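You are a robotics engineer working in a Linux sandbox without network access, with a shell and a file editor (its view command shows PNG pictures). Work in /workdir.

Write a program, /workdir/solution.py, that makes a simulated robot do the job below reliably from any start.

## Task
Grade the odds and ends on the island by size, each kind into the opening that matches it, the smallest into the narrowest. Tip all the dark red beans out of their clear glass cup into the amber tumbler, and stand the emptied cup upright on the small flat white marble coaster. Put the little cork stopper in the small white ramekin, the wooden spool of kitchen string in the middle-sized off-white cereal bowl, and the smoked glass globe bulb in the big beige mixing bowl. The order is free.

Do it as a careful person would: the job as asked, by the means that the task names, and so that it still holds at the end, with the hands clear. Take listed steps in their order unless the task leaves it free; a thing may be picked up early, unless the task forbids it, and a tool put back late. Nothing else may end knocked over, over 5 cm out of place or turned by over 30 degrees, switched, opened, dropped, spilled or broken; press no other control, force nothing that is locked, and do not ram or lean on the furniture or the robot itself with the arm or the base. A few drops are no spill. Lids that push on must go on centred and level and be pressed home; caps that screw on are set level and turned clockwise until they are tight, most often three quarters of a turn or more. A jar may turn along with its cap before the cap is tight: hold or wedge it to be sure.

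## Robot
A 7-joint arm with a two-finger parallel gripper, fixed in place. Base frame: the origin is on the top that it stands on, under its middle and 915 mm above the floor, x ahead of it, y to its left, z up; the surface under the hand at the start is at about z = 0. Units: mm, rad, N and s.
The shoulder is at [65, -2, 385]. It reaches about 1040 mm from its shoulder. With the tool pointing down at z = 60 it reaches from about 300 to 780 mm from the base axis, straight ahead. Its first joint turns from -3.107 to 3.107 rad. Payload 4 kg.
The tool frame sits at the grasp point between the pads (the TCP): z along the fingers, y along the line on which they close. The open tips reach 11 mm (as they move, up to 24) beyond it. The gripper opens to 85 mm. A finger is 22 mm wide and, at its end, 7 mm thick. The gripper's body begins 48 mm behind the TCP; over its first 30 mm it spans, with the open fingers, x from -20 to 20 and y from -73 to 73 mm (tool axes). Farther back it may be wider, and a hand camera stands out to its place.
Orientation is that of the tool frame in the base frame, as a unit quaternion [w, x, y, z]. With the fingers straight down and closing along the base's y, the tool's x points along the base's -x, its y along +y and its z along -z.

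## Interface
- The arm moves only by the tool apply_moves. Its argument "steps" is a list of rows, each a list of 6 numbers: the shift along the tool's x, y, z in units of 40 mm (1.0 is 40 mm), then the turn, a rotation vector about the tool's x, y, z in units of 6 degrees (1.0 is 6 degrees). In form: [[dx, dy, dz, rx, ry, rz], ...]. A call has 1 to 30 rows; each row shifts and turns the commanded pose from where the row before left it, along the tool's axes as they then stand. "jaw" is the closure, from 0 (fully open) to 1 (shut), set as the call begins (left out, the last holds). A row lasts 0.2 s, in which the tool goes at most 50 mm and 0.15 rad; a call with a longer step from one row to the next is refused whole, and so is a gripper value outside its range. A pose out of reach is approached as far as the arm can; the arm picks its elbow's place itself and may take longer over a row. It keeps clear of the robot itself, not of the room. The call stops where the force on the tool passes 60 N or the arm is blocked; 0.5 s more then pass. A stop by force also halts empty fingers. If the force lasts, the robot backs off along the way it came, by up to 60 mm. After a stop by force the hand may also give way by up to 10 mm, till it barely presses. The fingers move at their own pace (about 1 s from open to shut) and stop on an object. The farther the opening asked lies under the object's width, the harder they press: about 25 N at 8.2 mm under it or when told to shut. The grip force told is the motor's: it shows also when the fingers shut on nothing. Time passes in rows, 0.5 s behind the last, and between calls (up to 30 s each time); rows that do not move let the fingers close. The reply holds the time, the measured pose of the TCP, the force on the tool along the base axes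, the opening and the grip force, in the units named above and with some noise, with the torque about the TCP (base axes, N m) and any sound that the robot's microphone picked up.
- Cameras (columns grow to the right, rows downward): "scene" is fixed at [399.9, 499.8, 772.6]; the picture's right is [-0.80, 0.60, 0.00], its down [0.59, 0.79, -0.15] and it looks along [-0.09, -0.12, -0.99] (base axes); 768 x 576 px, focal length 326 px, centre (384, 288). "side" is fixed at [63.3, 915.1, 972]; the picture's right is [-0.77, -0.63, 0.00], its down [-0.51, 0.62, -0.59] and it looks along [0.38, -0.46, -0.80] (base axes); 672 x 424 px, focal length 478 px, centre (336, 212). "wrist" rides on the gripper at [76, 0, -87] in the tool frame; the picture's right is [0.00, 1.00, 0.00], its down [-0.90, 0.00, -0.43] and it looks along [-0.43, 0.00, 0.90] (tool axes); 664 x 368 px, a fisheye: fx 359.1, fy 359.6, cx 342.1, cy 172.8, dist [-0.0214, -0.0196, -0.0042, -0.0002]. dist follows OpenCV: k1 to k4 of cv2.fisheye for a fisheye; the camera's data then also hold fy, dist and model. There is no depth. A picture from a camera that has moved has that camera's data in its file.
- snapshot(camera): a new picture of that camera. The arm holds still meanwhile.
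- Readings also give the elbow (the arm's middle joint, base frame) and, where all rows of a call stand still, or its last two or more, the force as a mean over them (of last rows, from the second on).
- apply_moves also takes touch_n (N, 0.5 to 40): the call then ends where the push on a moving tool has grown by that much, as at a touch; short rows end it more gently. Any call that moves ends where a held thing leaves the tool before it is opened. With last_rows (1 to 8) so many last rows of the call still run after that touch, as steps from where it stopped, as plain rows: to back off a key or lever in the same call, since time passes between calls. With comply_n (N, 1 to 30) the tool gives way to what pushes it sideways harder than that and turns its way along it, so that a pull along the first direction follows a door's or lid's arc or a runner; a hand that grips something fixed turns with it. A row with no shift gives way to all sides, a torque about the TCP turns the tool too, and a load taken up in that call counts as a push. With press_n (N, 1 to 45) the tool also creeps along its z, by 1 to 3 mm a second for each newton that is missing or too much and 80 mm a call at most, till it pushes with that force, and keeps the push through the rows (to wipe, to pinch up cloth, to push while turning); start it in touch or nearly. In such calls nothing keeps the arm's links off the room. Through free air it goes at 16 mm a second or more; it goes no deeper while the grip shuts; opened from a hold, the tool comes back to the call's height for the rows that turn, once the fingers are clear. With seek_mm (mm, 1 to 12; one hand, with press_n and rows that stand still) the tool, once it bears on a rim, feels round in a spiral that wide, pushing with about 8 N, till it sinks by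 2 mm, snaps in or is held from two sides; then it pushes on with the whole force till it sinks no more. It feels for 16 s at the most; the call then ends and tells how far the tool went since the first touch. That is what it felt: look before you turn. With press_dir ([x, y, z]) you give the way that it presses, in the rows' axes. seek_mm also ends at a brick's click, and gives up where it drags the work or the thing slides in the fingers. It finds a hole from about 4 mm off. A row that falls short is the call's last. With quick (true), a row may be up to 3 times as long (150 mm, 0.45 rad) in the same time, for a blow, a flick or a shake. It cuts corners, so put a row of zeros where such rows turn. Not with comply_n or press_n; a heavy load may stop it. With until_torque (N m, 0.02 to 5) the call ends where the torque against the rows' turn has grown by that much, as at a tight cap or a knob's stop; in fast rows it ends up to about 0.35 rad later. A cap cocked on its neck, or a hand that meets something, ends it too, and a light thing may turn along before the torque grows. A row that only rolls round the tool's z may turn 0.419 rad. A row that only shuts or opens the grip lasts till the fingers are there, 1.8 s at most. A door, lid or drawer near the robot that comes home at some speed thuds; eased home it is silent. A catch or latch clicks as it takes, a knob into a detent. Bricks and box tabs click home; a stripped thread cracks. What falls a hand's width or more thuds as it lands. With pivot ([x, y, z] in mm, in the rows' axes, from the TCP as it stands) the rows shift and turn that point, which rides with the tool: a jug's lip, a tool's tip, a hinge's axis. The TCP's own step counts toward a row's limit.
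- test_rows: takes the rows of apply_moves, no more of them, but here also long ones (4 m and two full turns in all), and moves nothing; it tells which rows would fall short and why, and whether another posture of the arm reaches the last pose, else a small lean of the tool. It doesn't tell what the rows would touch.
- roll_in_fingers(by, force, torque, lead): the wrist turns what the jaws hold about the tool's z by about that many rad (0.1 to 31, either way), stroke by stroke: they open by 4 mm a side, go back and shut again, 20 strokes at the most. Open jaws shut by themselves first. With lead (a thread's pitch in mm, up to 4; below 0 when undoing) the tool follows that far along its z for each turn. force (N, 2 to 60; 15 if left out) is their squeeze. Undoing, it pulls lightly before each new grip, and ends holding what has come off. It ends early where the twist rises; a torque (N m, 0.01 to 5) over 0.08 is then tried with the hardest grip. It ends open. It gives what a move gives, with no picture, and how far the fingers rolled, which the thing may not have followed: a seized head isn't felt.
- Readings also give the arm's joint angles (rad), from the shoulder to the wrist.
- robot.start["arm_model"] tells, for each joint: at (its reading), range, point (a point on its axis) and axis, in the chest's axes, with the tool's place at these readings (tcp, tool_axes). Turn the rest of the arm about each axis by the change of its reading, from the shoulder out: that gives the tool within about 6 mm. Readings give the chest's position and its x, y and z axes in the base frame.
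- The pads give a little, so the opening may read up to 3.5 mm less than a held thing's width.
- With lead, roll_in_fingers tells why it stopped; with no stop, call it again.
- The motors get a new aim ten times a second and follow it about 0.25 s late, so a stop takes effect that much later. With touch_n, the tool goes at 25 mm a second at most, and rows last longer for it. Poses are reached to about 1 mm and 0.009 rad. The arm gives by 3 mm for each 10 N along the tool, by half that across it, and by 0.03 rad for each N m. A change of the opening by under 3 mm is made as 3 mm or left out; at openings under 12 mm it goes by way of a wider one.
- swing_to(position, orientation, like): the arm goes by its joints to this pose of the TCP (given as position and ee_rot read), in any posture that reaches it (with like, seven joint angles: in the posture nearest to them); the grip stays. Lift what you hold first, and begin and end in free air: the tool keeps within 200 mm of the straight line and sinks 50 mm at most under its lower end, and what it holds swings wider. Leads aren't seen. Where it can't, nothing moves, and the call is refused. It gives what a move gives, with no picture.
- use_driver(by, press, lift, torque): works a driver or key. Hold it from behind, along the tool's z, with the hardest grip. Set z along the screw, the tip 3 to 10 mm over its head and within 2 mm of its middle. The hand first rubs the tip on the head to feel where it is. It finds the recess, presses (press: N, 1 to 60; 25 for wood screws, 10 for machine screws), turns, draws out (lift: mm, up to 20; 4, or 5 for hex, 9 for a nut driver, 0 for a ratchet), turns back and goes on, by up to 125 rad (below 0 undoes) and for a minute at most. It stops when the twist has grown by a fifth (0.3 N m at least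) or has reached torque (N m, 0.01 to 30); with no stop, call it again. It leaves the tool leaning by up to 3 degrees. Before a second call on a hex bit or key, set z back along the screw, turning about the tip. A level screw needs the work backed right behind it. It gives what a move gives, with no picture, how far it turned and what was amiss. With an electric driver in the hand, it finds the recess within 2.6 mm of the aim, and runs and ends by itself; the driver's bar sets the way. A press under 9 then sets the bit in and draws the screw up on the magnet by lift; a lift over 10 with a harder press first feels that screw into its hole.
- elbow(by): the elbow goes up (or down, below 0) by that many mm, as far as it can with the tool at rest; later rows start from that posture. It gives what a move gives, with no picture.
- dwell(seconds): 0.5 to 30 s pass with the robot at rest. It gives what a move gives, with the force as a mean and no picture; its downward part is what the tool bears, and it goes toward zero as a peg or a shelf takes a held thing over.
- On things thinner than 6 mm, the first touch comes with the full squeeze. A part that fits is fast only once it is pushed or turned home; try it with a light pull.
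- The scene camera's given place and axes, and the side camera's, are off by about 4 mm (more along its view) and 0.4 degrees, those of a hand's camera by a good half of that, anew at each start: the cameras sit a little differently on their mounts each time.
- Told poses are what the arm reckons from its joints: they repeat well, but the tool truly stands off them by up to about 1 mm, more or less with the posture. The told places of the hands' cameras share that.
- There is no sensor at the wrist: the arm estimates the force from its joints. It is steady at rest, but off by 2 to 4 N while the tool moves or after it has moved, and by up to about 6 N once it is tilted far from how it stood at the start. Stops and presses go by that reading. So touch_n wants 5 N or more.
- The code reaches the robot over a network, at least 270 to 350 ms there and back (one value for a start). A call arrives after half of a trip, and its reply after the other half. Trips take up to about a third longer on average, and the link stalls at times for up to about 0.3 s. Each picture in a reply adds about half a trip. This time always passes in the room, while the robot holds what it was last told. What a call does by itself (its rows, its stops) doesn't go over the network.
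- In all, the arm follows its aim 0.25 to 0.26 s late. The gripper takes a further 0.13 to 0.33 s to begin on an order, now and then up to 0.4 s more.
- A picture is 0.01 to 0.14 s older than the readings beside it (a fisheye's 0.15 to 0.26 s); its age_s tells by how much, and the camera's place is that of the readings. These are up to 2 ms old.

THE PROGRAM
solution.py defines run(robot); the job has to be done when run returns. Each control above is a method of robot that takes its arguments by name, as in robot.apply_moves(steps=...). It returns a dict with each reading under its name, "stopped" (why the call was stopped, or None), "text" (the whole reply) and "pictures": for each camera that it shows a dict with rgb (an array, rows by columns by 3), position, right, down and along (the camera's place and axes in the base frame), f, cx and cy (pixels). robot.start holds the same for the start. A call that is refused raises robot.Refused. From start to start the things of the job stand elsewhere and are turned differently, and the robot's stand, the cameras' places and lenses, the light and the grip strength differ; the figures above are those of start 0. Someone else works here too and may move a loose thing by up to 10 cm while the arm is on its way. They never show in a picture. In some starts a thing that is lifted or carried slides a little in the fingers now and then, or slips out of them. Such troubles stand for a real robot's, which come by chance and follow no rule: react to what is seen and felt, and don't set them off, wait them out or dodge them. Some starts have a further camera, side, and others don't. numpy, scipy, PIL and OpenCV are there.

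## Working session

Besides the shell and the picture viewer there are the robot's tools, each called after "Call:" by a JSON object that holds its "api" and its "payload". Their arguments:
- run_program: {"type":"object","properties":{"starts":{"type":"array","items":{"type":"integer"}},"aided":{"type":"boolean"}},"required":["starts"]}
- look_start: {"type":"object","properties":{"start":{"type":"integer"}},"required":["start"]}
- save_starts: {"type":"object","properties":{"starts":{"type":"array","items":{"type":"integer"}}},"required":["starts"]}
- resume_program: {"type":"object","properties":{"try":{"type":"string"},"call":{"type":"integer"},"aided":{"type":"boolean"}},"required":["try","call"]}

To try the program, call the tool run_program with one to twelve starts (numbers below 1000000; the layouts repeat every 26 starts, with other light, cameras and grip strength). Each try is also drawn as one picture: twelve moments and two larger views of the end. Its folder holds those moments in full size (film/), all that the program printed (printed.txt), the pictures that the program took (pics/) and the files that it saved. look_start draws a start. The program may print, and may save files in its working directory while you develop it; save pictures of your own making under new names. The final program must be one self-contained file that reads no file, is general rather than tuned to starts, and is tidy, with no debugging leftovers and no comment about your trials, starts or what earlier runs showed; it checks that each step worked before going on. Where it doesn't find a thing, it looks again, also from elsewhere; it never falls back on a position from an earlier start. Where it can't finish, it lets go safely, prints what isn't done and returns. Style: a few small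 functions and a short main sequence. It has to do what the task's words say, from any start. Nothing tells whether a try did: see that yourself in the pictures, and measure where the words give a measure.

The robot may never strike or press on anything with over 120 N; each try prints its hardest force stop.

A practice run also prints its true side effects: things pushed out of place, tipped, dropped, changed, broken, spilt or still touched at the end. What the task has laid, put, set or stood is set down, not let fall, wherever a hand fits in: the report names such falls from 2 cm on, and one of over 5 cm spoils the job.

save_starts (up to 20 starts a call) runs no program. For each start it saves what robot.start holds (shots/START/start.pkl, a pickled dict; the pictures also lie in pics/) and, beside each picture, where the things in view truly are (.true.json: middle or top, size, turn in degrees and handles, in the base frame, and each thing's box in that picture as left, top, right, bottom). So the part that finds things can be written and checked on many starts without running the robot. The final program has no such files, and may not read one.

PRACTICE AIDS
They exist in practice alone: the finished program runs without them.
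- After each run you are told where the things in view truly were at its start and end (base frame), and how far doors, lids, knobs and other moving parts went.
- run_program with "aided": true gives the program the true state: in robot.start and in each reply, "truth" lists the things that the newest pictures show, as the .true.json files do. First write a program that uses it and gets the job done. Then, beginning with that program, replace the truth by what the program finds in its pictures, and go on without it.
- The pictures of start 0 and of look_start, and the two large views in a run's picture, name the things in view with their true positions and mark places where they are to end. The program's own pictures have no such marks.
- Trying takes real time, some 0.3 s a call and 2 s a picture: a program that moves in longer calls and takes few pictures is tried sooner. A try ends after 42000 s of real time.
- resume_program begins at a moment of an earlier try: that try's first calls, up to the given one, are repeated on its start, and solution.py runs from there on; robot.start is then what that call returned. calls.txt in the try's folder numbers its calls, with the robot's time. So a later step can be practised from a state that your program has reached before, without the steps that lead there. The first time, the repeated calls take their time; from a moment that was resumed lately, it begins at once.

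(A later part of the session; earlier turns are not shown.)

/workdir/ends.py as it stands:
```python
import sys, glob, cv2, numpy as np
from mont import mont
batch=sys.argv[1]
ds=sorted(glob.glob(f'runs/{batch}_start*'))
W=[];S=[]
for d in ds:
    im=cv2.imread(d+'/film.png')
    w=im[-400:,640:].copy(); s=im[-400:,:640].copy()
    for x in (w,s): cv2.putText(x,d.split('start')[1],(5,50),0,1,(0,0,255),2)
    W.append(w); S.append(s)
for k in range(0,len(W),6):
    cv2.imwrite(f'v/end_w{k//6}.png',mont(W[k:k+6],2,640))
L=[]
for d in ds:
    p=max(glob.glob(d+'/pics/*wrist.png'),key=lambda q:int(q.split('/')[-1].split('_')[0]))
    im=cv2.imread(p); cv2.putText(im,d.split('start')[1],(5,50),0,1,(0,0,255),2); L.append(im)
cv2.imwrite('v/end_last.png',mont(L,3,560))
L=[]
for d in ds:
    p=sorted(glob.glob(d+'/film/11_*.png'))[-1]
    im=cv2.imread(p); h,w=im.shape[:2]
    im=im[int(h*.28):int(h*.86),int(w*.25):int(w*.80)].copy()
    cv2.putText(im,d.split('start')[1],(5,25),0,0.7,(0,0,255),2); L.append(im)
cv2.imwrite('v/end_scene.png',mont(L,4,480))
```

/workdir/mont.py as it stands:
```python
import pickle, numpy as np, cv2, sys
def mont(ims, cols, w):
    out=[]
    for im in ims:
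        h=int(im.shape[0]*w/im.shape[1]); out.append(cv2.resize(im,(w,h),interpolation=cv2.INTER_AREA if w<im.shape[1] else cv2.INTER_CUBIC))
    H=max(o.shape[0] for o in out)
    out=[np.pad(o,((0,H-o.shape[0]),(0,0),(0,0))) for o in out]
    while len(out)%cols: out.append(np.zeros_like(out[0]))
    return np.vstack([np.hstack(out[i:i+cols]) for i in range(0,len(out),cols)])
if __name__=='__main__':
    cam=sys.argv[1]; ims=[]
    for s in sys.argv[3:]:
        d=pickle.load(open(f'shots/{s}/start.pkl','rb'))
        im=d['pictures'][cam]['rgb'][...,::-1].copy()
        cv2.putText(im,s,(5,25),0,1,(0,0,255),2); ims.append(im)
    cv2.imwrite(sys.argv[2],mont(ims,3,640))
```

```bash
cd /workdir && sed -n 1,420p solution.py
```

```text
"""Grade the bulb, the spool and the cork into their bowls, and tip the beans into the tumbler.

Things are found by their rims and colours in pictures from several sides, and found once more from
close by before the hand gets to them. Each move is first tried on a model of the arm. A step that
does not work out raises Setback; the hand then draws clear, looks anew and tries again.
"""

import contextlib
import copy
import functools
import itertools
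from collections import namedtuple

import cv2
import numpy as np
from scipy.optimize import least_squares
from scipy.spatial.transform import Rotation

deg = np.radians
UP = np.array([0.0, 0.0, 1.0])

CUP, TUMBLER, COASTER = "bean cup", "amber tumbler", "coaster"
CORK, SPOOL, BULB = "cork", "spool", "bulb"
RAMEKIN, CEREAL, MIXING = "ramekin", "cereal bowl", "mixing bowl"
PLACE_FOR = {BULB: MIXING, SPOOL: CEREAL, CORK: RAMEKIN, CUP: COASTER}

# The radius and height (mm) of each thing's top edge, the height at which its colour shows best,
# its lightness, yellowness and redness against the marble, and the least score that counts as seen.
Kind = namedtuple("Kind", "name radius height level colour least")
BEANS = ((-9, -0.4), (-0.3, 0.2), (0.06, 9))
KINDS = {kind.name: kind for kind in (
    Kind(CUP, 38.5, 100, 40, BEANS, 0.15),
    Kind(TUMBLER, 31, 100, 100, ((-0.9, -0.1), (0.14, 0.9), (0.04, 0.5)), 0.26),
    Kind(SPOOL, 29.5, 60, 60, ((-0.35, 0.15), (0.14, 0.4), (0.025, 0.11)), 0.38),
    Kind(MIXING, 108.5, 90, 60, ((-0.3, 0.25), (-0.03, 0.1), (-0.02, 0.035)), 0.28),
    Kind(CEREAL, 71.5, 60, 60, ((-0.2, 0.4), (-0.2, -0.02), (-0.03, 0.03)), 0.35),
    Kind(RAMEKIN, 44.5, 40, 40, ((-0.25, 0.4), (-0.2, -0.025), (-0.03, 0.03)), 0.38),
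    Kind(COASTER, 48, 8, 8, ((0.02, 0.6), (-0.25, -0.04), (-0.06, 0.04)), 0.38),
    Kind(BULB, 44, 42, 42, ((-9, -0.2), (-0.05, 0.3), (-0.15, -0.015)), 0.14),
    Kind(CORK, 11.5, 34, 34, ((-0.5, 0.1), (0.08, 0.32), (0.055, 0.18)), 0.3),
)}
ANY_COLOUR = ((-9, 9),) * 3
EMPTY_CUP = KINDS[CUP]._replace(height=104, colour=ANY_COLOUR, least=0.3)  # on the top or on the coaster
WOOD = ((-0.5, 0.2), (0.07, 0.4), (0.0, 0.12))
DARK = ((-9, -0.3), (-9, 0.0), (-9, 9))
STRING = ((0.0, 0.7), (-0.25, -0.015), (-0.04, 0.035))
FLANGE = ((-0.6, 0.3), (0.07, 0.45), (0.015, 0.15))
GLARE = 250  # the pixel value over which a colour channel counts as clipped

# A thing on its side: the height at which it is judged, the least score that counts as seen, and patches
# that have a colour or lack it, each with its middle and its half size along and across the thing's axis.
Lying = namedtuple("Lying", "level least patches")
LYING = {
    SPOOL: Lying(51, 0.11, [((0, 0), (22, 21), STRING, True),
                            *(((along, 0), (2.5, 20), FLANGE, True) for along in (-30, 30)),
                            *(((along, 0), (2.5, 20), STRING, False) for along in (-30, 30))]),
    CORK: Lying(14, 0.37, [((0, 0), (17, 11), KINDS[CORK].colour, True),
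                           *(((0, across), (15, 4), KINDS[CORK].colour, False) for across in (-20, 20)),
                           *(((along, 0), (4, 9), KINDS[CORK].colour, False) for along in (-30, 30))]),
}
HOLLOW = {RAMEKIN: 36, CEREAL: 58, MIXING: 92}
FLOOR = {RAMEKIN: 6, CEREAL: 7, MIXING: 8, COASTER: 8}
BULB_LENGTH, BULB_TILT = 130, deg(19)
BULB_NECK = ((-96, 12), (-75, 12), (-68, 12.5), (-60, 15), (-52, 20))

# Openings (mm): to come at a thing, the least and the most that mean it is held, and to let go of it.
Jaws = namedtuple("Jaws", "wide least most release")
JAWS = {BULB: Jaws(85, 18, 88, 85), SPOOL: Jaws(85, 48, 66, 74), CORK: Jaws(52, 12, 40, 36), CUP: Jaws(85, 64, 81, 85)}

FOREARM = (50, 52, 55, 65, 80, 100)  # radii of the balls kept clear from the wrist to the elbow
SHOULDER_LIMIT = 30.0  # N m of the arm's own weight up to which it lifts the full cup with ease
MOST_SLIDE = 18  # mm that the cup may have slid in the fingers when it is tipped
HAND_ROOM = 220  # mm round the fingers within which a glass may be in the hand's way
TRIES = 5


class Setback(Exception):
    """A step did not work out; the text says why."""


# ---------------------------------------------------------------- geometry

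def turn(axis, angle):
    """Rotation matrices about one axis, for one angle or an array of them."""
    angle = np.asarray(angle, float)
    vectors = angle.reshape(-1, 1) * np.asarray(axis, float)
    return Rotation.from_rotvec(vectors).as_matrix().reshape(angle.shape + (3, 3))


def yaw(angle):
    return turn((0, 0, 1), angle)


def nod(angle):
    return turn((0, 1, 0), angle)


def roll(angle):
    return turn((1, 0, 0), angle)


def spin(axes):
    """Rotation vectors of rotation matrices."""
    return Rotation.from_matrix(axes.reshape(-1, 3, 3)).as_rotvec().reshape(axes.shape[:-1])


def heading(angle):
    return np.stack([np.cos(angle), np.sin(angle), 0 * angle], -1)


def azimuth(vector):
    return np.arctan2(vector[1], vector[0])


def aim(bearing, pitch):
    """Tool axes with the fingers along a bearing, dipped by pitch, and the camera on top."""
    return yaw(bearing) @ nod(np.pi / 2 + np.asarray(pitch)) @ yaw(np.pi)


def frame(place=(0, 0, 0), axes=np.eye(3)):
    pose = np.zeros(np.broadcast_shapes(np.shape(place)[:-1], axes.shape[:-2]) + (4, 4))
    pose[..., :3, :3], pose[..., :3, 3], pose[..., 3, 3] = axes, place, 1
    return pose


def raised(pose, by):
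    return frame(pose[..., :3, 3] + by * UP, pose[..., :3, :3])


def backed(pose, by):
    return pose @ frame((0, 0, -by))


def carried(pose, points):
    return points @ np.swapaxes(pose[..., :3, :3], -1, -2) + pose[..., None, :3, 3]


def subdivided(poses, step, twist):
    """Poses along straight lines through the given ones, at most a step and a twist apart."""
    stations = [poses[0]]
    for here, goal in zip(poses, poses[1:]):
        shift, rotation = (goal - here)[:3, 3], spin(here[:3, :3].T @ goal[:3, :3])
        count = int(np.ceil(max(np.linalg.norm(shift) / step, np.linalg.norm(rotation) / twist, 1e-6)))
        shares = np.arange(1, count + 1) / count
        stations.extend(frame(here[:3, 3] + np.outer(shares, shift), here[:3, :3] @ turn(rotation, shares)))
    return np.array(stations)


def grid(centre, half, step):
    line = step * np.arange(-np.ceil(half / step), np.ceil(half / step) + 1)
    return np.stack([*np.meshgrid(centre[0] + line, centre[1] + line), np.zeros((len(line),) * 2)], -1)


def apart(a, b):
    """Level distance between places."""
    return np.linalg.norm(a[..., :2] - b[..., :2], axis=-1)


def unit(vectors):
    return vectors / np.linalg.norm(vectors, axis=-1, keepdims=True)


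def beyond(shift, slack):
    """The part of a shift that is more than the slack."""
    return shift * max(1 - slack / (np.linalg.norm(shift) + 1e-9), 0)


# ---------------------------------------------------------------- the arm

def tip_reach(opening):
    return 24 - 13 * (opening / 85) ** 3


def hand_balls(opening):
    """Balls (x, y, z, radius in the tool frame) that cover the hand and the wrist."""
    half, tip = opening / 2, tip_reach(opening)
    side = [(x, half + 3, z, 5) for x in (-7, 7) for z in (tip - 4, tip - 16, tip - 28)]
    side += [(0, half + 10, tip - 45, 14), (0, 0.45 * half + 42, -55, 14), (0, 55, -80, 16),
             (0, 0.4 * half + 14, -60, 19), (55, 28, -160, 22), (-43, 9, -93, 12), (-43, 9, -114, 12)]
    middle = [(0, 0, -105, 38), (80, 0, -94, 23), (55, 0, -160, 22), (0, 0, -285, 48), (0, 0, -315, 52)]
    middle += [(0, 0, z, 41) for z in range(-135, -260, -30)]
    return np.array(side + [(x, -y, z, r) for x, y, z, r in side] + middle, float)


def gaps(points, radii, tubes):
    """The least distance from balls to upright tubes (x, y, inner radius, outer radius, top)."""
    least = np.full(points.shape[:-2], 1000.0)
    low, high = points.reshape(-1, 3).min(0) - 150, points.reshape(-1, 3).max(0) + 150
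    for x, y, inner, outer, top in tubes:
        if low[0] < x < high[0] and low[1] < y < high[1]:
            out = np.hypot(points[..., 0] - x, points[..., 1] - y)
            across, above = np.maximum(out - outer, inner - out if inner else -outer), points[..., 2] - top
            away = np.hypot(np.maximum(across, 0), np.maximum(above, 0)) + np.minimum(np.maximum(across, above), 0)
            least = np.minimum(least, (away - radii).min(-1))
    return least


class Arm:
    """The robot's moves, with a model of its joints to try a move out before making it."""

    def __init__(self, robot):
        self.robot, self.state = robot, robot.start
        model = robot.start["arm_model"]
        points = np.array(model["point"])
        self.shoulder = np.array([*points[0][:2], points[1][2]]) + robot.start["chest position"]
        self.foot = self.shoulder * (1, 1, 0)
        self.upper = np.linalg.norm(points[3] - points[1])
        self.fore = np.linalg.norm(points[5] - points[3])
        self.hand = np.linalg.norm(model["tcp"] - points[5])
        self.limits = np.array(model["range"])
        self.laden = False

    @property
    def pose(self):
        w, x, y, z = self.state["ee_rot"]
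        return frame(self.state["position"], Rotation.from_quat([x, y, z, w]).as_matrix())

    @property
    def angles(self):
        return np.array(self.state["joint angles"])

    @property
    def opening(self):
        return self.state["opening"]

    def bearing(self, place):
        return azimuth(place - self.foot)

    def posture(self, pose):
        """Elbow-up joint angles for tool poses."""
        x, y, z = np.moveaxis(pose[..., :3, 3] - self.hand * pose[..., :3, 2] - self.shoulder, -1, 0)
        cosine = (x * x + y * y + z * z - self.upper ** 2 - self.fore ** 2) / (2 * self.upper * self.fore)
        base, bend = np.arctan2(y, x), np.arccos(np.clip(cosine, -1, 0.999))
        lean = np.arctan2(np.hypot(x, y), z) - np.arctan2(np.sin(bend), self.upper / self.fore + np.cos(bend))
        wrist = np.swapaxes(yaw(base) @ nod(lean + bend), -1, -2) @ pose[..., :3, :3] @ yaw(np.pi)
        sign = np.where(wrist[..., 2, 0] > 0, -1, 1)
        twist = -np.arctan2(sign * wrist[..., 1, 2], sign * wrist[..., 0, 2])
        flex = sign * np.arccos(np.clip(wrist[..., 2, 2], -1, 1))
        last = -np.arctan2(sign * wrist[..., 2, 1], -sign * wrist[..., 2, 0])
        return np.stack([base, lean, 0 * lean, bend, twist, flex, last], -1)

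    def chain(self, angles):
        """The tool's pose, and each joint's place and axis."""
        lengths = (0, 0, self.upper, 0, self.fore, 0, self.hand)
        directions = np.array([UP, (0, 1, 0), -UP, (0, 1, 0), -UP, (0, 1, 0), -UP])
        place, axes, places, lines = np.zeros(angles.shape[:-1] + (3,)) + self.shoulder, np.eye(3), [], []
        for k, (length, direction) in enumerate(zip(lengths, directions)):
            axes = axes @ turn(direction, angles[..., k])
            places.append(place)
            lines.append(axes @ direction)
            place = place + length * axes[..., 2]
        return frame(place, axes @ yaw(np.pi)), np.stack(places, -2), np.stack(lines, -2)

    def strain(self, angles):
        """By how many N m the arm's weight passes the shoulder's limit."""
        pose, places, lines = self.chain(angles)
        ends = np.stack([places[..., 3, :], places[..., 5, :], pose[..., :3, 3]], -1) - self.shoulder[:, None]
        moment = np.cross(ends @ (1.98, 1.98, 1.11), -9.81e-3 * UP)
        return np.maximum((moment * lines[..., 1, :]).sum(-1) - SHOULDER_LIMIT, 0)

    def follow(self, angles, paths):
        """The joint angles along paths (paths x steps x 4 x 4) when the joints move as little as they can."""
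        trail, misses = [], []
        for goal in np.swapaxes(paths, 0, 1):
            for _ in range(4):
                pose, places, lines = self.chain(angles)
                miss = np.c_[(goal - pose)[:, :3, 3] / 300, spin(goal[:, :3, :3] @ np.swapaxes(pose[:, :3, :3], 1, 2))]
                rates = np.concatenate([np.cross(lines, pose[:, None, :3, 3] - places) / 300, lines], -1)
                step = rates @ np.linalg.solve(np.swapaxes(rates, 1, 2) @ rates + 1e-3 * np.eye(6), miss[..., None])
                angles = angles + np.clip(step[..., 0], -0.4, 0.4)
            trail.append(angles)
            misses.append(300 * np.linalg.norm(miss, axis=1))
        return np.stack(trail, 1), np.max(misses, 0)

    def approaches(self, goals):
        """The joint angles on the way from where the arm is to each goal."""
        arcs = np.array([self.arc(goal, 0) for goal in goals])
        return self.follow(np.tile(self.angles, (len(goals), 1)), arcs)[0]

    def awkwardness(self, trail):
        """What it costs that joints near their limits, the wrist nears the column or the elbow swings low."""
        places = self.chain(trail)[1]
        slack = np.minimum(trail - self.limits[:, 0], self.limits[:, 1] - trail).min(-1)
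        slack = np.minimum(slack, trail[..., 3] - 0.15)
        costs = [np.maximum(20 - 150 * slack, 6 - 15 * slack), 150 - apart(places[..., 5, :], self.foot),
                 10 * (np.abs(trail[..., 2]) - 0.8), (380 - places[..., 3, 2]) / 25]
        return np.maximum(costs, 0).max(-1).sum(0)

    def merit(self, paths, balls, obstacles, from_here=False, strain_cost=0):
        """A score for each path: roughly the room left round the arm in mm, less what is hard on the joints."""
        lead = self.approaches(paths[:, 0]) if from_here else self.posture(paths[:, :1])
        trail, miss = self.follow(lead[:, -1], paths)
        places = self.chain(trail)[1]
        forearm = np.linspace(places[..., 5, :], places[..., 3, :], len(FOREARM), axis=-2)
        points, radii = np.concatenate([carried(paths, balls[:, :3]), forearm], -2), np.r_[balls[:, 3], FOREARM]
        above_top = (points[..., 2] - radii)[..., radii > 10].min(-1)
        room = np.minimum(gaps(points, radii, obstacles), above_top).min(-1)
        cost = self.awkwardness(trail) + 0.5 * from_here * self.awkwardness(lead) + 10 * np.maximum(miss - 2, 0)
        cost += strain_cost * self.strain(trail).max(-1) ** 2
        return np.interp(room, (-100, 4, 13, 48), (-200, 4, 13, 22)) - cost

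    def drawn_in(self, poses):
        """Poses moved level toward the base, as far as it takes to reach them."""
        wrist = poses[..., :3, 3] - self.hand * poses[..., :3, 2] - self.shoulder
        farthest = np.sqrt(np.maximum((0.99 * (self.upper + self.fore)) ** 2 - wrist[..., 2] ** 2, 0))
        return frame(np.minimum(farthest / apart(wrist, 0 * UP) - 1, 0)[..., None] * wrist * (1, 1, 0)) @ poses

    def arc(self, goal, height, count=24):
        """A way to the goal: up to a height, round the base, and down."""
        bearings = [self.bearing(pose[:3, 3]) for pose in (self.pose, goal)]
        first, last = np.linalg.inv(frame(self.foot, yaw(bearings))) @ [self.pose, goal]
        share = np.linspace(0, 1, count)
        axes = first[:3, :3] @ turn(spin(first[:3, :3].T @ last[:3, :3]), share)
        places = np.linspace(first[:3, 3], last[:3, 3], count)
        way = frame(self.foot, yaw(np.linspace(*bearings, count))) @ frame(places, axes)
        way[:, 2, 3] = np.maximum(way[:, 2, 3], height)
        way = self.drawn_in(way)
        return np.concatenate([[(way[0] + self.pose) / 2], way, [(way[-1] + goal) / 2, goal]])

    def send(self, poses, step, twist=0.12, **options):
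        """Take the tool through poses, lifting the elbow whenever it swings low; what stopped it, if anything did."""
        ahead = np.reshape(poses, (-1, 4, 4))
        while len(ahead):
            stations = subdivided([self.pose, *ahead], step, twist)
            trail = self.follow(self.angles[None], stations[None, 1:31])[0][0]
            low = (np.abs(trail[:, 2]) > 0.9) & (self.chain(trail)[1][:, 3, 2] < 400)
            count = min(max(low.argmax() + 1, 4) if low.any() else 30, len(trail))
            moves = np.linalg.inv(stations[:count]) @ stations[1:count + 1]
            rows = np.c_[moves[:, :3, 3] / 40, np.degrees(spin(moves[:, :3, :3])) / 6]
            self.state = self.robot.apply_moves(steps=rows.tolist(), **options)
            if self.state["stopped"]:
                return self.state["stopped"]
            ahead = stations[count + 1:]
            if np.linalg.norm((self.pose - stations[count])[:3, 3]) > 15:
                return "the arm fell short"
            if low.any():
                self.lift_elbow()
        return None

    def glide(self, poses, step, twist=0.12, **options):
        """Take the tool through poses, and make sure that it arrives."""
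        stopped = self.send(poses, step, twist, **options)
        if stopped:
            raise Setback(f"a move was cut short ({stopped})")

    def travel(self, goal, balls, obstacles):
        """Go to the goal on the lowest arc that keeps clear."""
        heights = np.arange(100, 460, 40)
        ways = np.array([self.arc(goal, height) for height in heights])
        scores = self.merit(ways, balls, obstacles, True, 3 * self.laden)
        if scores.max() + 1.5 * self.awkwardness(self.angles[None]) < -25:
            raise Setback("there is no clear way")
        way = ways[np.argmax(scores - 0.02 * heights)]
        kept = [self.pose, way[1]] if way[1, 2, 3] > self.pose[2, 3] + 5 else [self.pose]
        for pose in way[2:-3]:
            turned = np.linalg.norm(spin(kept[-1][:3, :3].T @ pose[:3, :3]))
            if apart(pose[:3, 3], kept[-1][:3, 3]) > 60 or turned > 0.2:
                kept.append(pose)
        kept += [way[-3], goal] if way[-3, 2, 3] > goal[2, 3] + 5 else [goal]
        stopped = self.send(kept[1:], *(18, 0.06) if self.laden else (40, 0.12))
        if stopped and not self.sags_under(goal):
            raise Setback(f"a move was cut short ({stopped})")

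    def sags_under(self, goal):
        """Whether the arm, laden and at full stretch, has come to rest a little under a goal."""
        under = apart(goal[:3, 3], self.pose[:3, 3]) < 18 and 0 < goal[2, 3] - self.pose[2, 3] < 60
        return under and self.laden and self.strain(self.angles) > 0

    def lift_elbow(self):
        if abs(self.angles[2]) > 0.45 and not (self.laden and self.strain(self.posture(self.pose)) > 0.5):
            self.state = self.robot.elbow(by=300)

    def reach(self, goal, obstacles):
        """Take the empty hand to the goal, untwisting the wrist high up if it would arrive wound up."""
        self.lift_elbow()
        like, arrival = self.posture(goal), self.approaches([goal])[0, -1]
        if np.abs(arrival[4:]).max() > 2.2 and np.abs(arrival - like).max() > 1.5:
            self.untwist(goal)
        self.travel(goal, hand_balls(85), obstacles)
        self.lift_elbow()

    def untwist(self, goal):
        """Swing to high over the goal, into the posture that suits it."""
        high = self.drawn_in(raised(goal, max(300 - goal[2, 3], 0)))
        self.rise(300)
        self.swing(high, self.follow(self.posture(goal)[None], np.linspace(goal, high, 6)[None])[0][0, -1])

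    def swing(self, pose, like):
        x, y, z, w = Rotation.from_matrix(pose[:3, :3]).as_quat().tolist()
        try:
            self.state = self.robot.swing_to(
                position=pose[:3, 3].tolist(), orientation=[w, x, y, z], like=like.tolist())
        except self.robot.Refused:
            self.state = self.robot.elbow(by=300)

    def rise(self, height, step=40):
        """Go straight up to a height; a load at full stretch is drawn in until the shoulder bears it."""
        inward = 28 * self.laden * self.strain(self.angles) * heading(self.bearing(self.pose[:3, 3]))
        if inward.any():
            self.glide([raised(self.pose, 10), frame(10 * UP - inward) @ self.pose], 3)
        if self.pose[2, 3] < height - 2:
            self.glide(self.drawn_in(raised(self.pose, height - self.pose[2, 3])), step)

    def jaws(self, opening):
        self.state = self.robot.apply_moves(steps=[[0.0] * 6], jaw=closure(opening))


def closure(opening):
    return float(np.clip(1 - opening / 85, 0, 1))


# ---------------------------------------------------------------- pictures

def tones_against(rgb, ground):
    """Lightness, yellowness and redness against those of some pixels, and the lightness that is mere glare."""
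    red, green, blue = np.moveaxis(np.log(rgb + 10), -1, 0)
    light, yellow, reddish = (red + green + blue) / 3, green - blue, red - 1.3 * green + 0.3 * blue
    level, unclipped = np.median(light[ground]), rgb.max(2) <= max(GLARE, np.percentile(rgb[ground].max(1), 2))
    yellow -= np.median(yellow[ground & unclipped])
    reddish -= np.median(reddish[ground & unclipped])
```

Call:
{"api": "run_program", "payload": {"starts": [650000,650001,676003,702005,728007,754009,780011,806013,832014,858017,884020,910022]}}

```text
start 650000: the program ran to its end; ended at 409 s after 198 calls; force stops 0; side effects: none; picture: runs/053_start650000/film.png
truly, at the start (base frame, mm): bean cup middle [564.0, 460.0, 50.0], turned 105.0 degrees; amber tumbler middle [653.0, 524.0, 50.0], turned 32.0 degrees; marble coaster middle [736.0, 665.0, 4.0], turned 172.0 degrees; cork stopper middle [692.0, 386.0, 17.0], turned 163.0 degrees; ramekin middle [642.0, 240.0, 20.0], turned -39.0 degrees; kitchen string spool middle [521.0, 313.0, 30.0], turned 18.0 degrees; cereal bowl middle [483.0, 61.0, 30.0], turned 140.0 degrees; smoked globe bulb middle [261.0, 648.0, 44.0], turned -32.0 degrees; mixing bowl middle [326.0, 230.0, 45.0], turned -117.0 degrees
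truly, at the end (base frame, mm): bean cup middle [740.0, 669.0, 58.0], turned 123.0 degrees; amber tumbler middle [653.0, 525.0, 50.0], turned 31.0 degrees; marble coaster middle [736.0, 665.0, 4.0], turned 172.0 degrees; cork stopper middle [642.0, 240.0, 24.0], turned 163.0 degrees; ramekin middle [642.0, 240.0, 20.0], turned -39.0 degrees; kitchen string spool middle [484.0, 60.0, 37.0], turned -14.0 degrees; cereal bowl middle [483.0, 61.0, 30.0], turned 140.0 degrees; smoked globe bulb middle [346.0, 240.0, 53.0], turned 44.0 degrees; mixing bowl middle [326.0, 230.0, 45.0], turned -117.0 degrees
truly, parts that move: baking cabinet right drawer slides from 0 (shut) to 460 (open) mm: 0 at the start, 0 to 0 on the way, 0 at the end
spool: the spool is not where it was

start 650001: the program ran to its end; ended at 346 s after 161 calls; force stops 0; side effects: none; picture: runs/053_start650001/film.png
truly, at the start (base frame, mm): bean cup middle [769.0, 582.0, 50.0], turned 96.0 degrees; amber tumbler middle [770.0, 396.0, 50.0], turned 23.0 degrees; marble coaster middle [592.0, 457.0, 4.0], turned 174.0 degrees; cork stopper middle [704.0, 182.0, 17.0], turned -29.0 degrees; ramekin middle [641.0, 83.0, 20.0], turned -154.0 degrees; kitchen string spool middle [542.0, 652.0, 30.0], turned -137.0 degrees; cereal bowl middle [492.0, -52.0, 30.0], turned 160.0 degrees; smoked globe bulb middle [396.0, 580.0, 44.0], turned -41.0 degrees; mixing bowl middle [385.0, 233.0, 45.0], turned -51.0 degrees; slotted wooden block middle [163.0, 315.0, 85.0], turned -51.0 degrees
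truly, at the end (base frame, mm): bean cup middle [592.0, 456.0, 58.0], turned 147.0 degrees; amber tumbler middle [770.0, 396.0, 50.0], turned 23.0 degrees; marble coaster middle [592.0, 457.0, 4.0], turned 174.0 degrees; cork stopper middle [641.0, 83.0, 24.0], turned -56.0 degrees; ramekin middle [641.0, 83.0, 20.0], turned -154.0 degrees; kitchen string spool middle [490.0, -51.0, 37.0], turned 112.0 degrees; cereal bowl middle [492.0, -52.0, 30.0], turned 160.0 degrees; smoked globe bulb middle [393.0, 238.0, 51.0], turned 98.0 degrees; mixing bowl middle [385.0, 233.0, 45.0], turned -51.0 degrees
truly, parts that move: baking cabinet right drawer slides from 0 (shut) to 460 (open) mm: 0 at the start, 0 to 0 on the way, 0 at the end

start 676003: the program ran to its end; ended at 352 s after 160 calls; force stops 0; side effects: none; picture: runs/053_start676003/film.png
truly, at the start (base frame, mm): bean cup middle [604.0, 269.0, 50.0], turned -120.0 degrees; amber tumbler middle [672.0, 173.0, 50.0], turned 11.0 degrees; marble coaster middle [627.0, 553.0, 4.0], turned -14.0 degrees; cork stopper middle [438.0, 566.0, 17.0], turned 156.0 degrees; ramekin middle [585.0, 101.0, 20.0], turned 145.0 degrees; kitchen string spool middle [502.0, 622.0, 30.0], turned -24.0 degrees; cereal bowl middle [416.0, -40.0, 30.0], turned -70.0 degrees; smoked globe bulb middle [276.0, 604.0, 44.0], turned -36.0 degrees; mixing bowl middle [294.0, 257.0, 45.0], turned -46.0 degrees
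truly, at the end (base frame, mm): bean cup middle [628.0, 552.0, 58.0], turned -83.0 degrees; amber tumbler middle [672.0, 173.0, 50.0], turned 11.0 degrees; marble coaster middle [627.0, 553.0, 4.0], turned -14.0 degrees; cork stopper middle [585.0, 101.0, 24.0], turned 110.0 degrees; ramekin middle [585.0, 101.0, 20.0], turned 145.0 degrees; kitchen string spool middle [414.0, -40.0, 37.0], turned -175.0 degrees; cereal bowl middle [416.0, -40.0, 30.0], turned -70.0 degrees; smoked globe bulb middle [308.0, 252.0, 51.0], turned 56.0 degrees; mixing bowl middle [294.0, 257.0, 45.0], turned -46.0 degrees
truly, parts that move: baking cabinet right drawer slides from 0 (shut) to 460 (open) mm: 0 at the start, 0 to 0 on the way, 0 at the end

start 702005: the program ran to its end; ended at 334 s after 157 calls; force stops 0; side effects: none; picture: runs/053_start702005/film.png
truly, at the start (base frame, mm): bean cup middle [746.0, 570.0, 50.0], turned -138.0 degrees; amber tumbler middle [494.0, 150.0, 50.0], turned -143.0 degrees; marble coaster middle [747.0, 431.0, 4.0], turned 36.0 degrees; cork stopper middle [513.0, 295.0, 17.0], turned -32.0 degrees; ramekin middle [595.0, 93.0, 20.0], turned 153.0 degrees; kitchen string spool middle [542.0, 430.0, 30.0], turned 176.0 degrees; cereal bowl middle [392.0, 9.0, 30.0], turned -148.0 degrees; smoked globe bulb middle [339.0, 623.0, 44.0], turned -40.0 degrees; mixing bowl middle [336.0, 276.0, 45.0], turned -50.0 degrees
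truly, at the end (base frame, mm): bean cup middle [746.0, 431.0, 58.0], turned -147.0 degrees; amber tumbler middle [494.0, 150.0, 50.0], turned -143.0 degrees; marble coaster middle [747.0, 431.0, 4.0], turned 36.0 degrees; cork stopper middle [595.0, 93.0, 24.0], turned -55.0 degrees; ramekin middle [595.0, 93.0, 20.0], turned 153.0 degrees; kitchen string spool middle [393.0, 9.0, 37.0], turned 135.0 degrees; cereal bowl middle [392.0, 9.0, 30.0], turned -148.0 degrees; smoked globe bulb middle [350.0, 272.0, 51.0], turned 48.0 degrees; mixing bowl middle [336.0, 276.0, 45.0], turned -50.0 degrees
truly, parts that move: baking cabinet right drawer slides from 0 (shut) to 460 (open) mm: 0 at the start, 0 to 0 on the way, 0 at the end

start 728007: the program ran to its end; ended at 350 s after 161 calls; force stops 0; side effects: none; picture: runs/053_start728007/film.png
truly, at the start (base frame, mm): bean cup middle [885.0, -100.0, 50.0], turned -180.0 degrees; amber tumbler middle [582.0, -336.0, 50.0], turned 84.0 degrees; marble coaster middle [793.0, -265.0, 4.0], turned 106.0 degrees; cork stopper middle [653.0, -209.0, 17.0], turned -79.0 degrees; ramekin middle [556.0, -465.0, 20.0], turned 140.0 degrees; kitchen string spool middle [820.0, 59.0, 30.0], turned 5.0 degrees; cereal bowl middle [381.0, -427.0, 30.0], turned 161.0 degrees; smoked globe bulb middle [630.0, 133.0, 44.0], turned -76.0 degrees; mixing bowl middle [337.0, -190.0, 45.0], turned -92.0 degrees; slotted wooden block middle [287.0, 53.0, 85.0], turned -86.0 degrees
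truly, at the end (base frame, mm): bean cup middle [792.0, -265.0, 58.0], turned 167.0 degrees; amber tumbler middle [582.0, -336.0, 50.0], turned 84.0 degrees; marble coaster middle [793.0, -265.0, 4.0], turned 106.0 degrees; cork stopper middle [557.0, -466.0, 24.0], turned -103.0 degrees; ramekin middle [556.0, -465.0, 20.0], turned 140.0 degrees; kitchen string spool middle [381.0, -428.0, 37.0], turned -53.0 degrees; cereal bowl middle [381.0, -427.0, 30.0], turned 161.0 degrees; smoked globe bulb middle [329.0, -183.0, 51.0], turned -158.0 degrees; mixing bowl middle [337.0, -190.0, 45.0], turned -92.0 degrees
truly, parts that move: baking cabinet right drawer slides from 0 (shut) to 460 (open) mm: 0 at the start, 0 to 0 on the way, 0 at the end

start 754009: the program ran to its end; ended at 350 s after 159 calls; force stops 0; side effects: none; picture: runs/053_start754009/film.png
truly, at the start (base frame, mm): bean cup middle [424.0, 700.0, 50.0], turned 20.0 degrees; amber tumbler middle [727.0, 373.0, 50.0], turned -76.0 degrees; marble coaster middle [784.0, 622.0, 4.0], turned -141.0 degrees; cork stopper middle [526.0, 597.0, 17.0], turned 40.0 degrees; ramekin middle [566.0, 427.0, 20.0], turned 38.0 degrees; kitchen string spool middle [173.0, 482.0, 30.0], turned 180.0 degrees; cereal bowl middle [562.0, 190.0, 30.0], turned 44.0 degrees; smoked globe bulb middle [222.0, 689.0, 44.0], turned -30.0 degrees; mixing bowl middle [277.0, 346.0, 45.0], turned -40.0 degrees
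truly, at the end (base frame, mm): bean cup middle [785.0, 622.0, 58.0], turned 18.0 degrees; amber tumbler middle [727.0, 373.0, 50.0], turned -76.0 degrees; marble coaster middle [784.0, 622.0, 4.0], turned -141.0 degrees; cork stopper middle [567.0, 427.0, 24.0], turned 17.0 degrees; ramekin middle [566.0, 427.0, 20.0], turned 38.0 degrees; kitchen string spool middle [564.0, 190.0, 37.0], turned 92.0 degrees; cereal bowl middle [562.0, 190.0, 30.0], turned 44.0 degrees; smoked globe bulb middle [284.0, 340.0, 51.0], turned 17.0 degrees; mixing bowl middle [277.0, 346.0, 45.0], turned -40.0 degrees

start 780011: the program ran to its end; ended at 572 s after 269 calls; force stops 0; side effects: none; picture: runs/053_start780011/film.png
truly, at the start (base frame, mm): bean cup middle [660.0, 111.0, 50.0], turned 95.0 degrees; amber tumbler middle [630.0, -168.0, 50.0], turned 79.0 degrees; marble coaster middle [863.0, -251.0, 4.0], turned -70.0 degrees; cork stopper middle [523.0, -101.0, 17.0], turned 8.0 degrees; ramekin middle [496.0, -326.0, 20.0], turned 50.0 degrees; kitchen string spool middle [686.0, -55.0, 30.0], turned -160.0 degrees; cereal bowl middle [317.0, -324.0, 30.0], turned -174.0 degrees; smoked globe bulb middle [585.0, 237.0, 44.0], turned -76.0 degrees; mixing bowl middle [377.0, -41.0, 45.0], turned -86.0 degrees
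truly, at the end (base frame, mm): bean cup middle [862.0, -250.0, 58.0], turned 132.0 degrees; amber tumbler middle [630.0, -168.0, 50.0], turned 79.0 degrees; marble coaster middle [863.0, -251.0, 4.0], turned -70.0 degrees; cork stopper middle [497.0, -326.0, 24.0], turned -27.0 degrees; ramekin middle [496.0, -326.0, 20.0], turned 50.0 degrees; kitchen string spool middle [314.0, -320.0, 35.0], turned 129.0 degrees; cereal bowl middle [317.0, -324.0, 30.0], turned -174.0 degrees; smoked globe bulb middle [396.0, -53.0, 53.0], turned -5.0 degrees; mixing bowl middle [377.0, -41.0, 45.0], turned -86.0 degrees
truly, parts that move: baking cabinet right drawer slides from 0 (shut) to 460 (open) mm: 0 at the start, 0 to 0 on the way, 0 at the end
spool: a move was cut short (stopped in row 6: the held thing left the tool; the commanded pose is now the measured one)
spool: a move was cut short (stopped in row 5: the held thing left the tool; the commanded pose is now the measured one)
bean cup: the cup has slid too far in the fingers to be tipped

start 806013: the program ran to its end; ended at 407 s after 201 calls; force stops 0; side effects: none; picture: runs/053_start806013/film.png
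truly, at the start (base frame, mm): bean cup middle [522.0, 633.0, 50.0], turned -137.0 degrees; amber tumbler middle [733.0, 228.0, 50.0], turned -49.0 degrees; marble coaster middle [603.0, 500.0, 4.0], turned -86.0 degrees; cork stopper middle [618.0, 244.0, 17.0], turned -126.0 degrees; ramekin middle [612.0, 100.0, 20.0], turned 125.0 degrees; kitchen string spool middle [501.0, 422.0, 30.0], turned 93.0 degrees; cereal bowl middle [492.0, 24.0, 30.0], turned 41.0 degrees; smoked globe bulb middle [340.0, 594.0, 44.0], turned -37.0 degrees; mixing bowl middle [354.0, 164.0, 45.0], turned 40.0 degrees
truly, at the end (base frame, mm): bean cup middle [606.0, 502.0, 58.0], turned -149.0 degrees; amber tumbler middle [733.0, 228.0, 50.0], turned -49.0 degrees; marble coaster middle [603.0, 500.0, 4.0], turned -86.0 degrees; cork stopper middle [612.0, 101.0, 24.0], turned -159.0 degrees; ramekin middle [612.0, 100.0, 20.0], turned 125.0 degrees; kitchen string spool middle [492.0, 23.0, 35.0], turned -87.0 degrees; cereal bowl middle [492.0, 24.0, 30.0], turned 41.0 degrees; smoked globe bulb middle [378.0, 160.0, 53.0], turned 31.0 degrees; mixing bowl middle [354.0, 164.0, 45.0], turned 40.0 degrees; slotted wooden block middle [123.0, 316.0, 85.0], turned -47.0 degrees
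truly, parts that move: baking cabinet right drawer slides from 0 (shut) to 460 (open) mm: 0 at the start, 0 to 0 on the way, 0 at the end
spool: a move was cut short (stopped in row 7: the held thing left the tool; the commanded pose is now the measured one)

start 832014: the program ran to its end; ended at 453 s after 215 calls; force stops 0; side effects: none; picture: runs/053_start832014/film.png
truly, at the start (base frame, mm): bean cup middle [728.0, 18.0, 50.0], turned -18.0 degrees; amber tumbler middle [435.0, -289.0, 50.0], turned 13.0 degrees; marble coaster middle [868.0, -384.0, 4.0], turned 113.0 degrees; cork stopper middle [501.0, -230.0, 17.0], turned -92.0 degrees; ramekin middle [533.0, -416.0, 20.0], turned -107.0 degrees; kitchen string spool middle [434.0, 66.0, 30.0], turned 94.0 degrees; cereal bowl middle [313.0, -397.0, 30.0], turned 85.0 degrees; smoked globe bulb middle [560.0, 157.0, 44.0], turned -79.0 degrees; mixing bowl middle [339.0, -111.0, 45.0], turned -89.0 degrees; gold trim strip middle [586.0, 415.0, 6.0], turned -109.0 degrees; slotted wooden block middle [214.0, 91.0, 85.0], turned -89.0 degrees
truly, at the end (base frame, mm): bean cup middle [870.0, -387.0, 58.0], turned -76.0 degrees; amber tumbler middle [435.0, -289.0, 50.0], turned 13.0 degrees; marble coaster middle [868.0, -384.0, 4.0], turned 113.0 degrees; cork stopper middle [534.0, -417.0, 24.0], turned -47.0 degrees; ramekin middle [533.0, -416.0, 20.0], turned -107.0 degrees; kitchen string spool middle [311.0, -396.0, 37.0], turned 10.0 degrees; cereal bowl middle [313.0, -397.0, 30.0], turned 85.0 degrees; smoked globe bulb middle [329.0, -112.0, 51.0], turned -148.0 degrees; mixing bowl middle [339.0, -111.0, 45.0], turned -89.0 degrees
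truly, parts that move: baking cabinet right drawer slides from 0 (shut) to 460 (open) mm: 0 at the start, 0 to 0 on the way, 0 at the end
bean cup: there is no clear way
bean cup: the cup has slid too far in the fingers to be tipped

start 858017: the program ran to its end; ended at 332 s after 159 calls; force stops 0; side effects: none; picture: runs/053_start858017/film.png
truly, at the start (base frame, mm): bean cup middle [783.0, 577.0, 50.0], turned -178.0 degrees; amber tumbler middle [863.0, 368.0, 50.0], turned -63.0 degrees; marble coaster middle [710.0, 423.0, 4.0], turned -126.0 degrees; cork stopper middle [584.0, 341.0, 17.0], turned 41.0 degrees; ramekin middle [706.0, 240.0, 20.0], turned 67.0 degrees; kitchen string spool middle [568.0, 488.0, 30.0], turned 14.0 degrees; cereal bowl middle [518.0, 82.0, 30.0], turned 3.0 degrees; smoked globe bulb middle [286.0, 614.0, 44.0], turned -29.0 degrees; mixing bowl middle [346.0, 271.0, 45.0], turned -39.0 degrees
truly, at the end (base frame, mm): bean cup middle [710.0, 424.0, 58.0], turned -163.0 degrees; amber tumbler middle [863.0, 368.0, 50.0], turned -63.0 degrees; marble coaster middle [710.0, 423.0, 4.0], turned -126.0 degrees; cork stopper middle [707.0, 240.0, 24.0], turned 29.0 degrees; ramekin middle [706.0, 240.0, 20.0], turned 67.0 degrees; kitchen string spool middle [519.0, 82.0, 37.0], turned -14.0 degrees; cereal bowl middle [518.0, 82.0, 30.0], turned 3.0 degrees; smoked globe bulb middle [350.0, 280.0, 51.0], turned 107.0 degrees; mixing bowl middle [346.0, 271.0, 45.0], turned -39.0 degrees
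truly, parts that move: baking cabinet right drawer slides from 0 (shut) to 460 (open) mm: 0 at the start, 0 to 0 on the way, 0 at the end

start 884020: the program ran to its end; ended at 385 s after 177 calls; force stops 0; side effects: none; picture: runs/053_start884020/film.png
truly, at the start (base frame, mm): bean cup middle [654.0, 470.0, 50.0], turned -77.0 degrees; amber tumbler middle [758.0, 384.0, 50.0], turned 140.0 degrees; marble coaster middle [825.0, 491.0, 4.0], turned 48.0 degrees; cork stopper middle [370.0, 491.0, 17.0], turned 84.0 degrees; ramekin middle [649.0, 135.0, 20.0], turned -54.0 degrees; kitchen string spool middle [558.0, 619.0, 30.0], turned 76.0 degrees; cereal bowl middle [496.0, 49.0, 30.0], turned 164.0 degrees; smoked globe bulb middle [322.0, 616.0, 44.0], turned -39.0 degrees; mixing bowl middle [341.0, 247.0, 45.0], turned 37.0 degrees
truly, at the end (base frame, mm): bean cup middle [823.0, 488.0, 58.0], turned -95.0 degrees; amber tumbler middle [758.0, 384.0, 50.0], turned 140.0 degrees; marble coaster middle [825.0, 491.0, 4.0], turned 48.0 degrees; cork stopper middle [650.0, 135.0, 24.0], turned 38.0 degrees; ramekin middle [649.0, 135.0, 20.0], turned -54.0 degrees; kitchen string spool middle [497.0, 49.0, 37.0], turned 78.0 degrees; cereal bowl middle [496.0, 49.0, 30.0], turned 164.0 degrees; smoked globe bulb middle [357.0, 246.0, 51.0], turned 41.0 degrees; mixing bowl middle [341.0, 247.0, 45.0], turned 37.0 degrees

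start 910022: the program ran to its end; ended at 381 s after 181 calls; force stops 0; side effects: none; picture: runs/053_start910022/film.png
truly, at the start (base frame, mm): bean cup middle [662.0, 708.0, 50.0], turned 140.0 degrees; amber tumbler middle [825.0, 523.0, 50.0], turned 51.0 degrees; marble coaster middle [909.0, 403.0, 4.0], turned 5.0 degrees; cork stopper middle [642.0, 530.0, 17.0], turned 114.0 degrees; ramekin middle [625.0, 222.0, 20.0], turned 4.0 degrees; kitchen string spool middle [435.0, 524.0, 30.0], turned 178.0 degrees; cereal bowl middle [539.0, 78.0, 30.0], turned 141.0 degrees; smoked globe bulb middle [355.0, 649.0, 44.0], turned -38.0 degrees; mixing bowl middle [329.0, 210.0, 45.0], turned -122.0 degrees
truly, at the end (base frame, mm): bean cup middle [908.0, 404.0, 58.0], turned 115.0 degrees; amber tumbler middle [825.0, 523.0, 50.0], turned 51.0 degrees; marble coaster middle [909.0, 403.0, 4.0], turned 5.0 degrees; cork stopper middle [624.0, 221.0, 24.0], turned 83.0 degrees; ramekin middle [625.0, 222.0, 20.0], turned 4.0 degrees; kitchen string spool middle [541.0, 78.0, 37.0], turned 122.0 degrees; cereal bowl middle [539.0, 78.0, 30.0], turned 141.0 degrees; smoked globe bulb middle [320.0, 200.0, 51.0], turned -66.0 degrees; mixing bowl middle [329.0, 210.0, 45.0], turned -122.0 degrees
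truly, parts that move: baking cabinet right drawer slides from 0 (shut) to 460 (open) mm: 0 at the start, 0 to 0 on the way, 0 at the end
bean cup: the cup has slid too far in the fingers to be tipped
```

```bash
cd /workdir && python ends.py 053 && python stray.py 053; for d in runs/053_*; do echo $d; cat $d/printed.txt; done
```

```text
runs/053_start676003 [(np.int64(342), np.int64(143)), (np.int64(366), np.int64(165)), (np.int64(425), np.int64(194))]
runs/053_start780011 [(np.int64(353), np.int64(33))]
runs/053_start832014 [(np.int64(322), np.int64(262))]
runs/053_start858017 [(np.int64(322), np.int64(169)), (np.int64(252), np.int64(173)), (np.int64(255), np.int64(180))]
runs/053_start650000
spool: the spool is not where it was
runs/053_start650001
runs/053_start676003
runs/053_start702005
runs/053_start728007
runs/053_start754009
runs/053_start780011
spool: a move was cut short (stopped in row 6: the held thing left the tool; the commanded pose is now the measured one)
spool: a move was cut short (stopped in row 5: the held thing left the tool; the commanded pose is now the measured one)
bean cup: the cup has slid too far in the fingers to be tipped
runs/053_start806013
spool: a move was cut short (stopped in row 7: the held thing left the tool; the commanded pose is now the measured one)
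runs/053_start832014
bean cup: there is no clear way
bean cup: the cup has slid too far in the fingers to be tipped
runs/053_start858017
runs/053_start884020
runs/053_start910022
bean cup: the cup has slid too far in the fingers to be tipped
```

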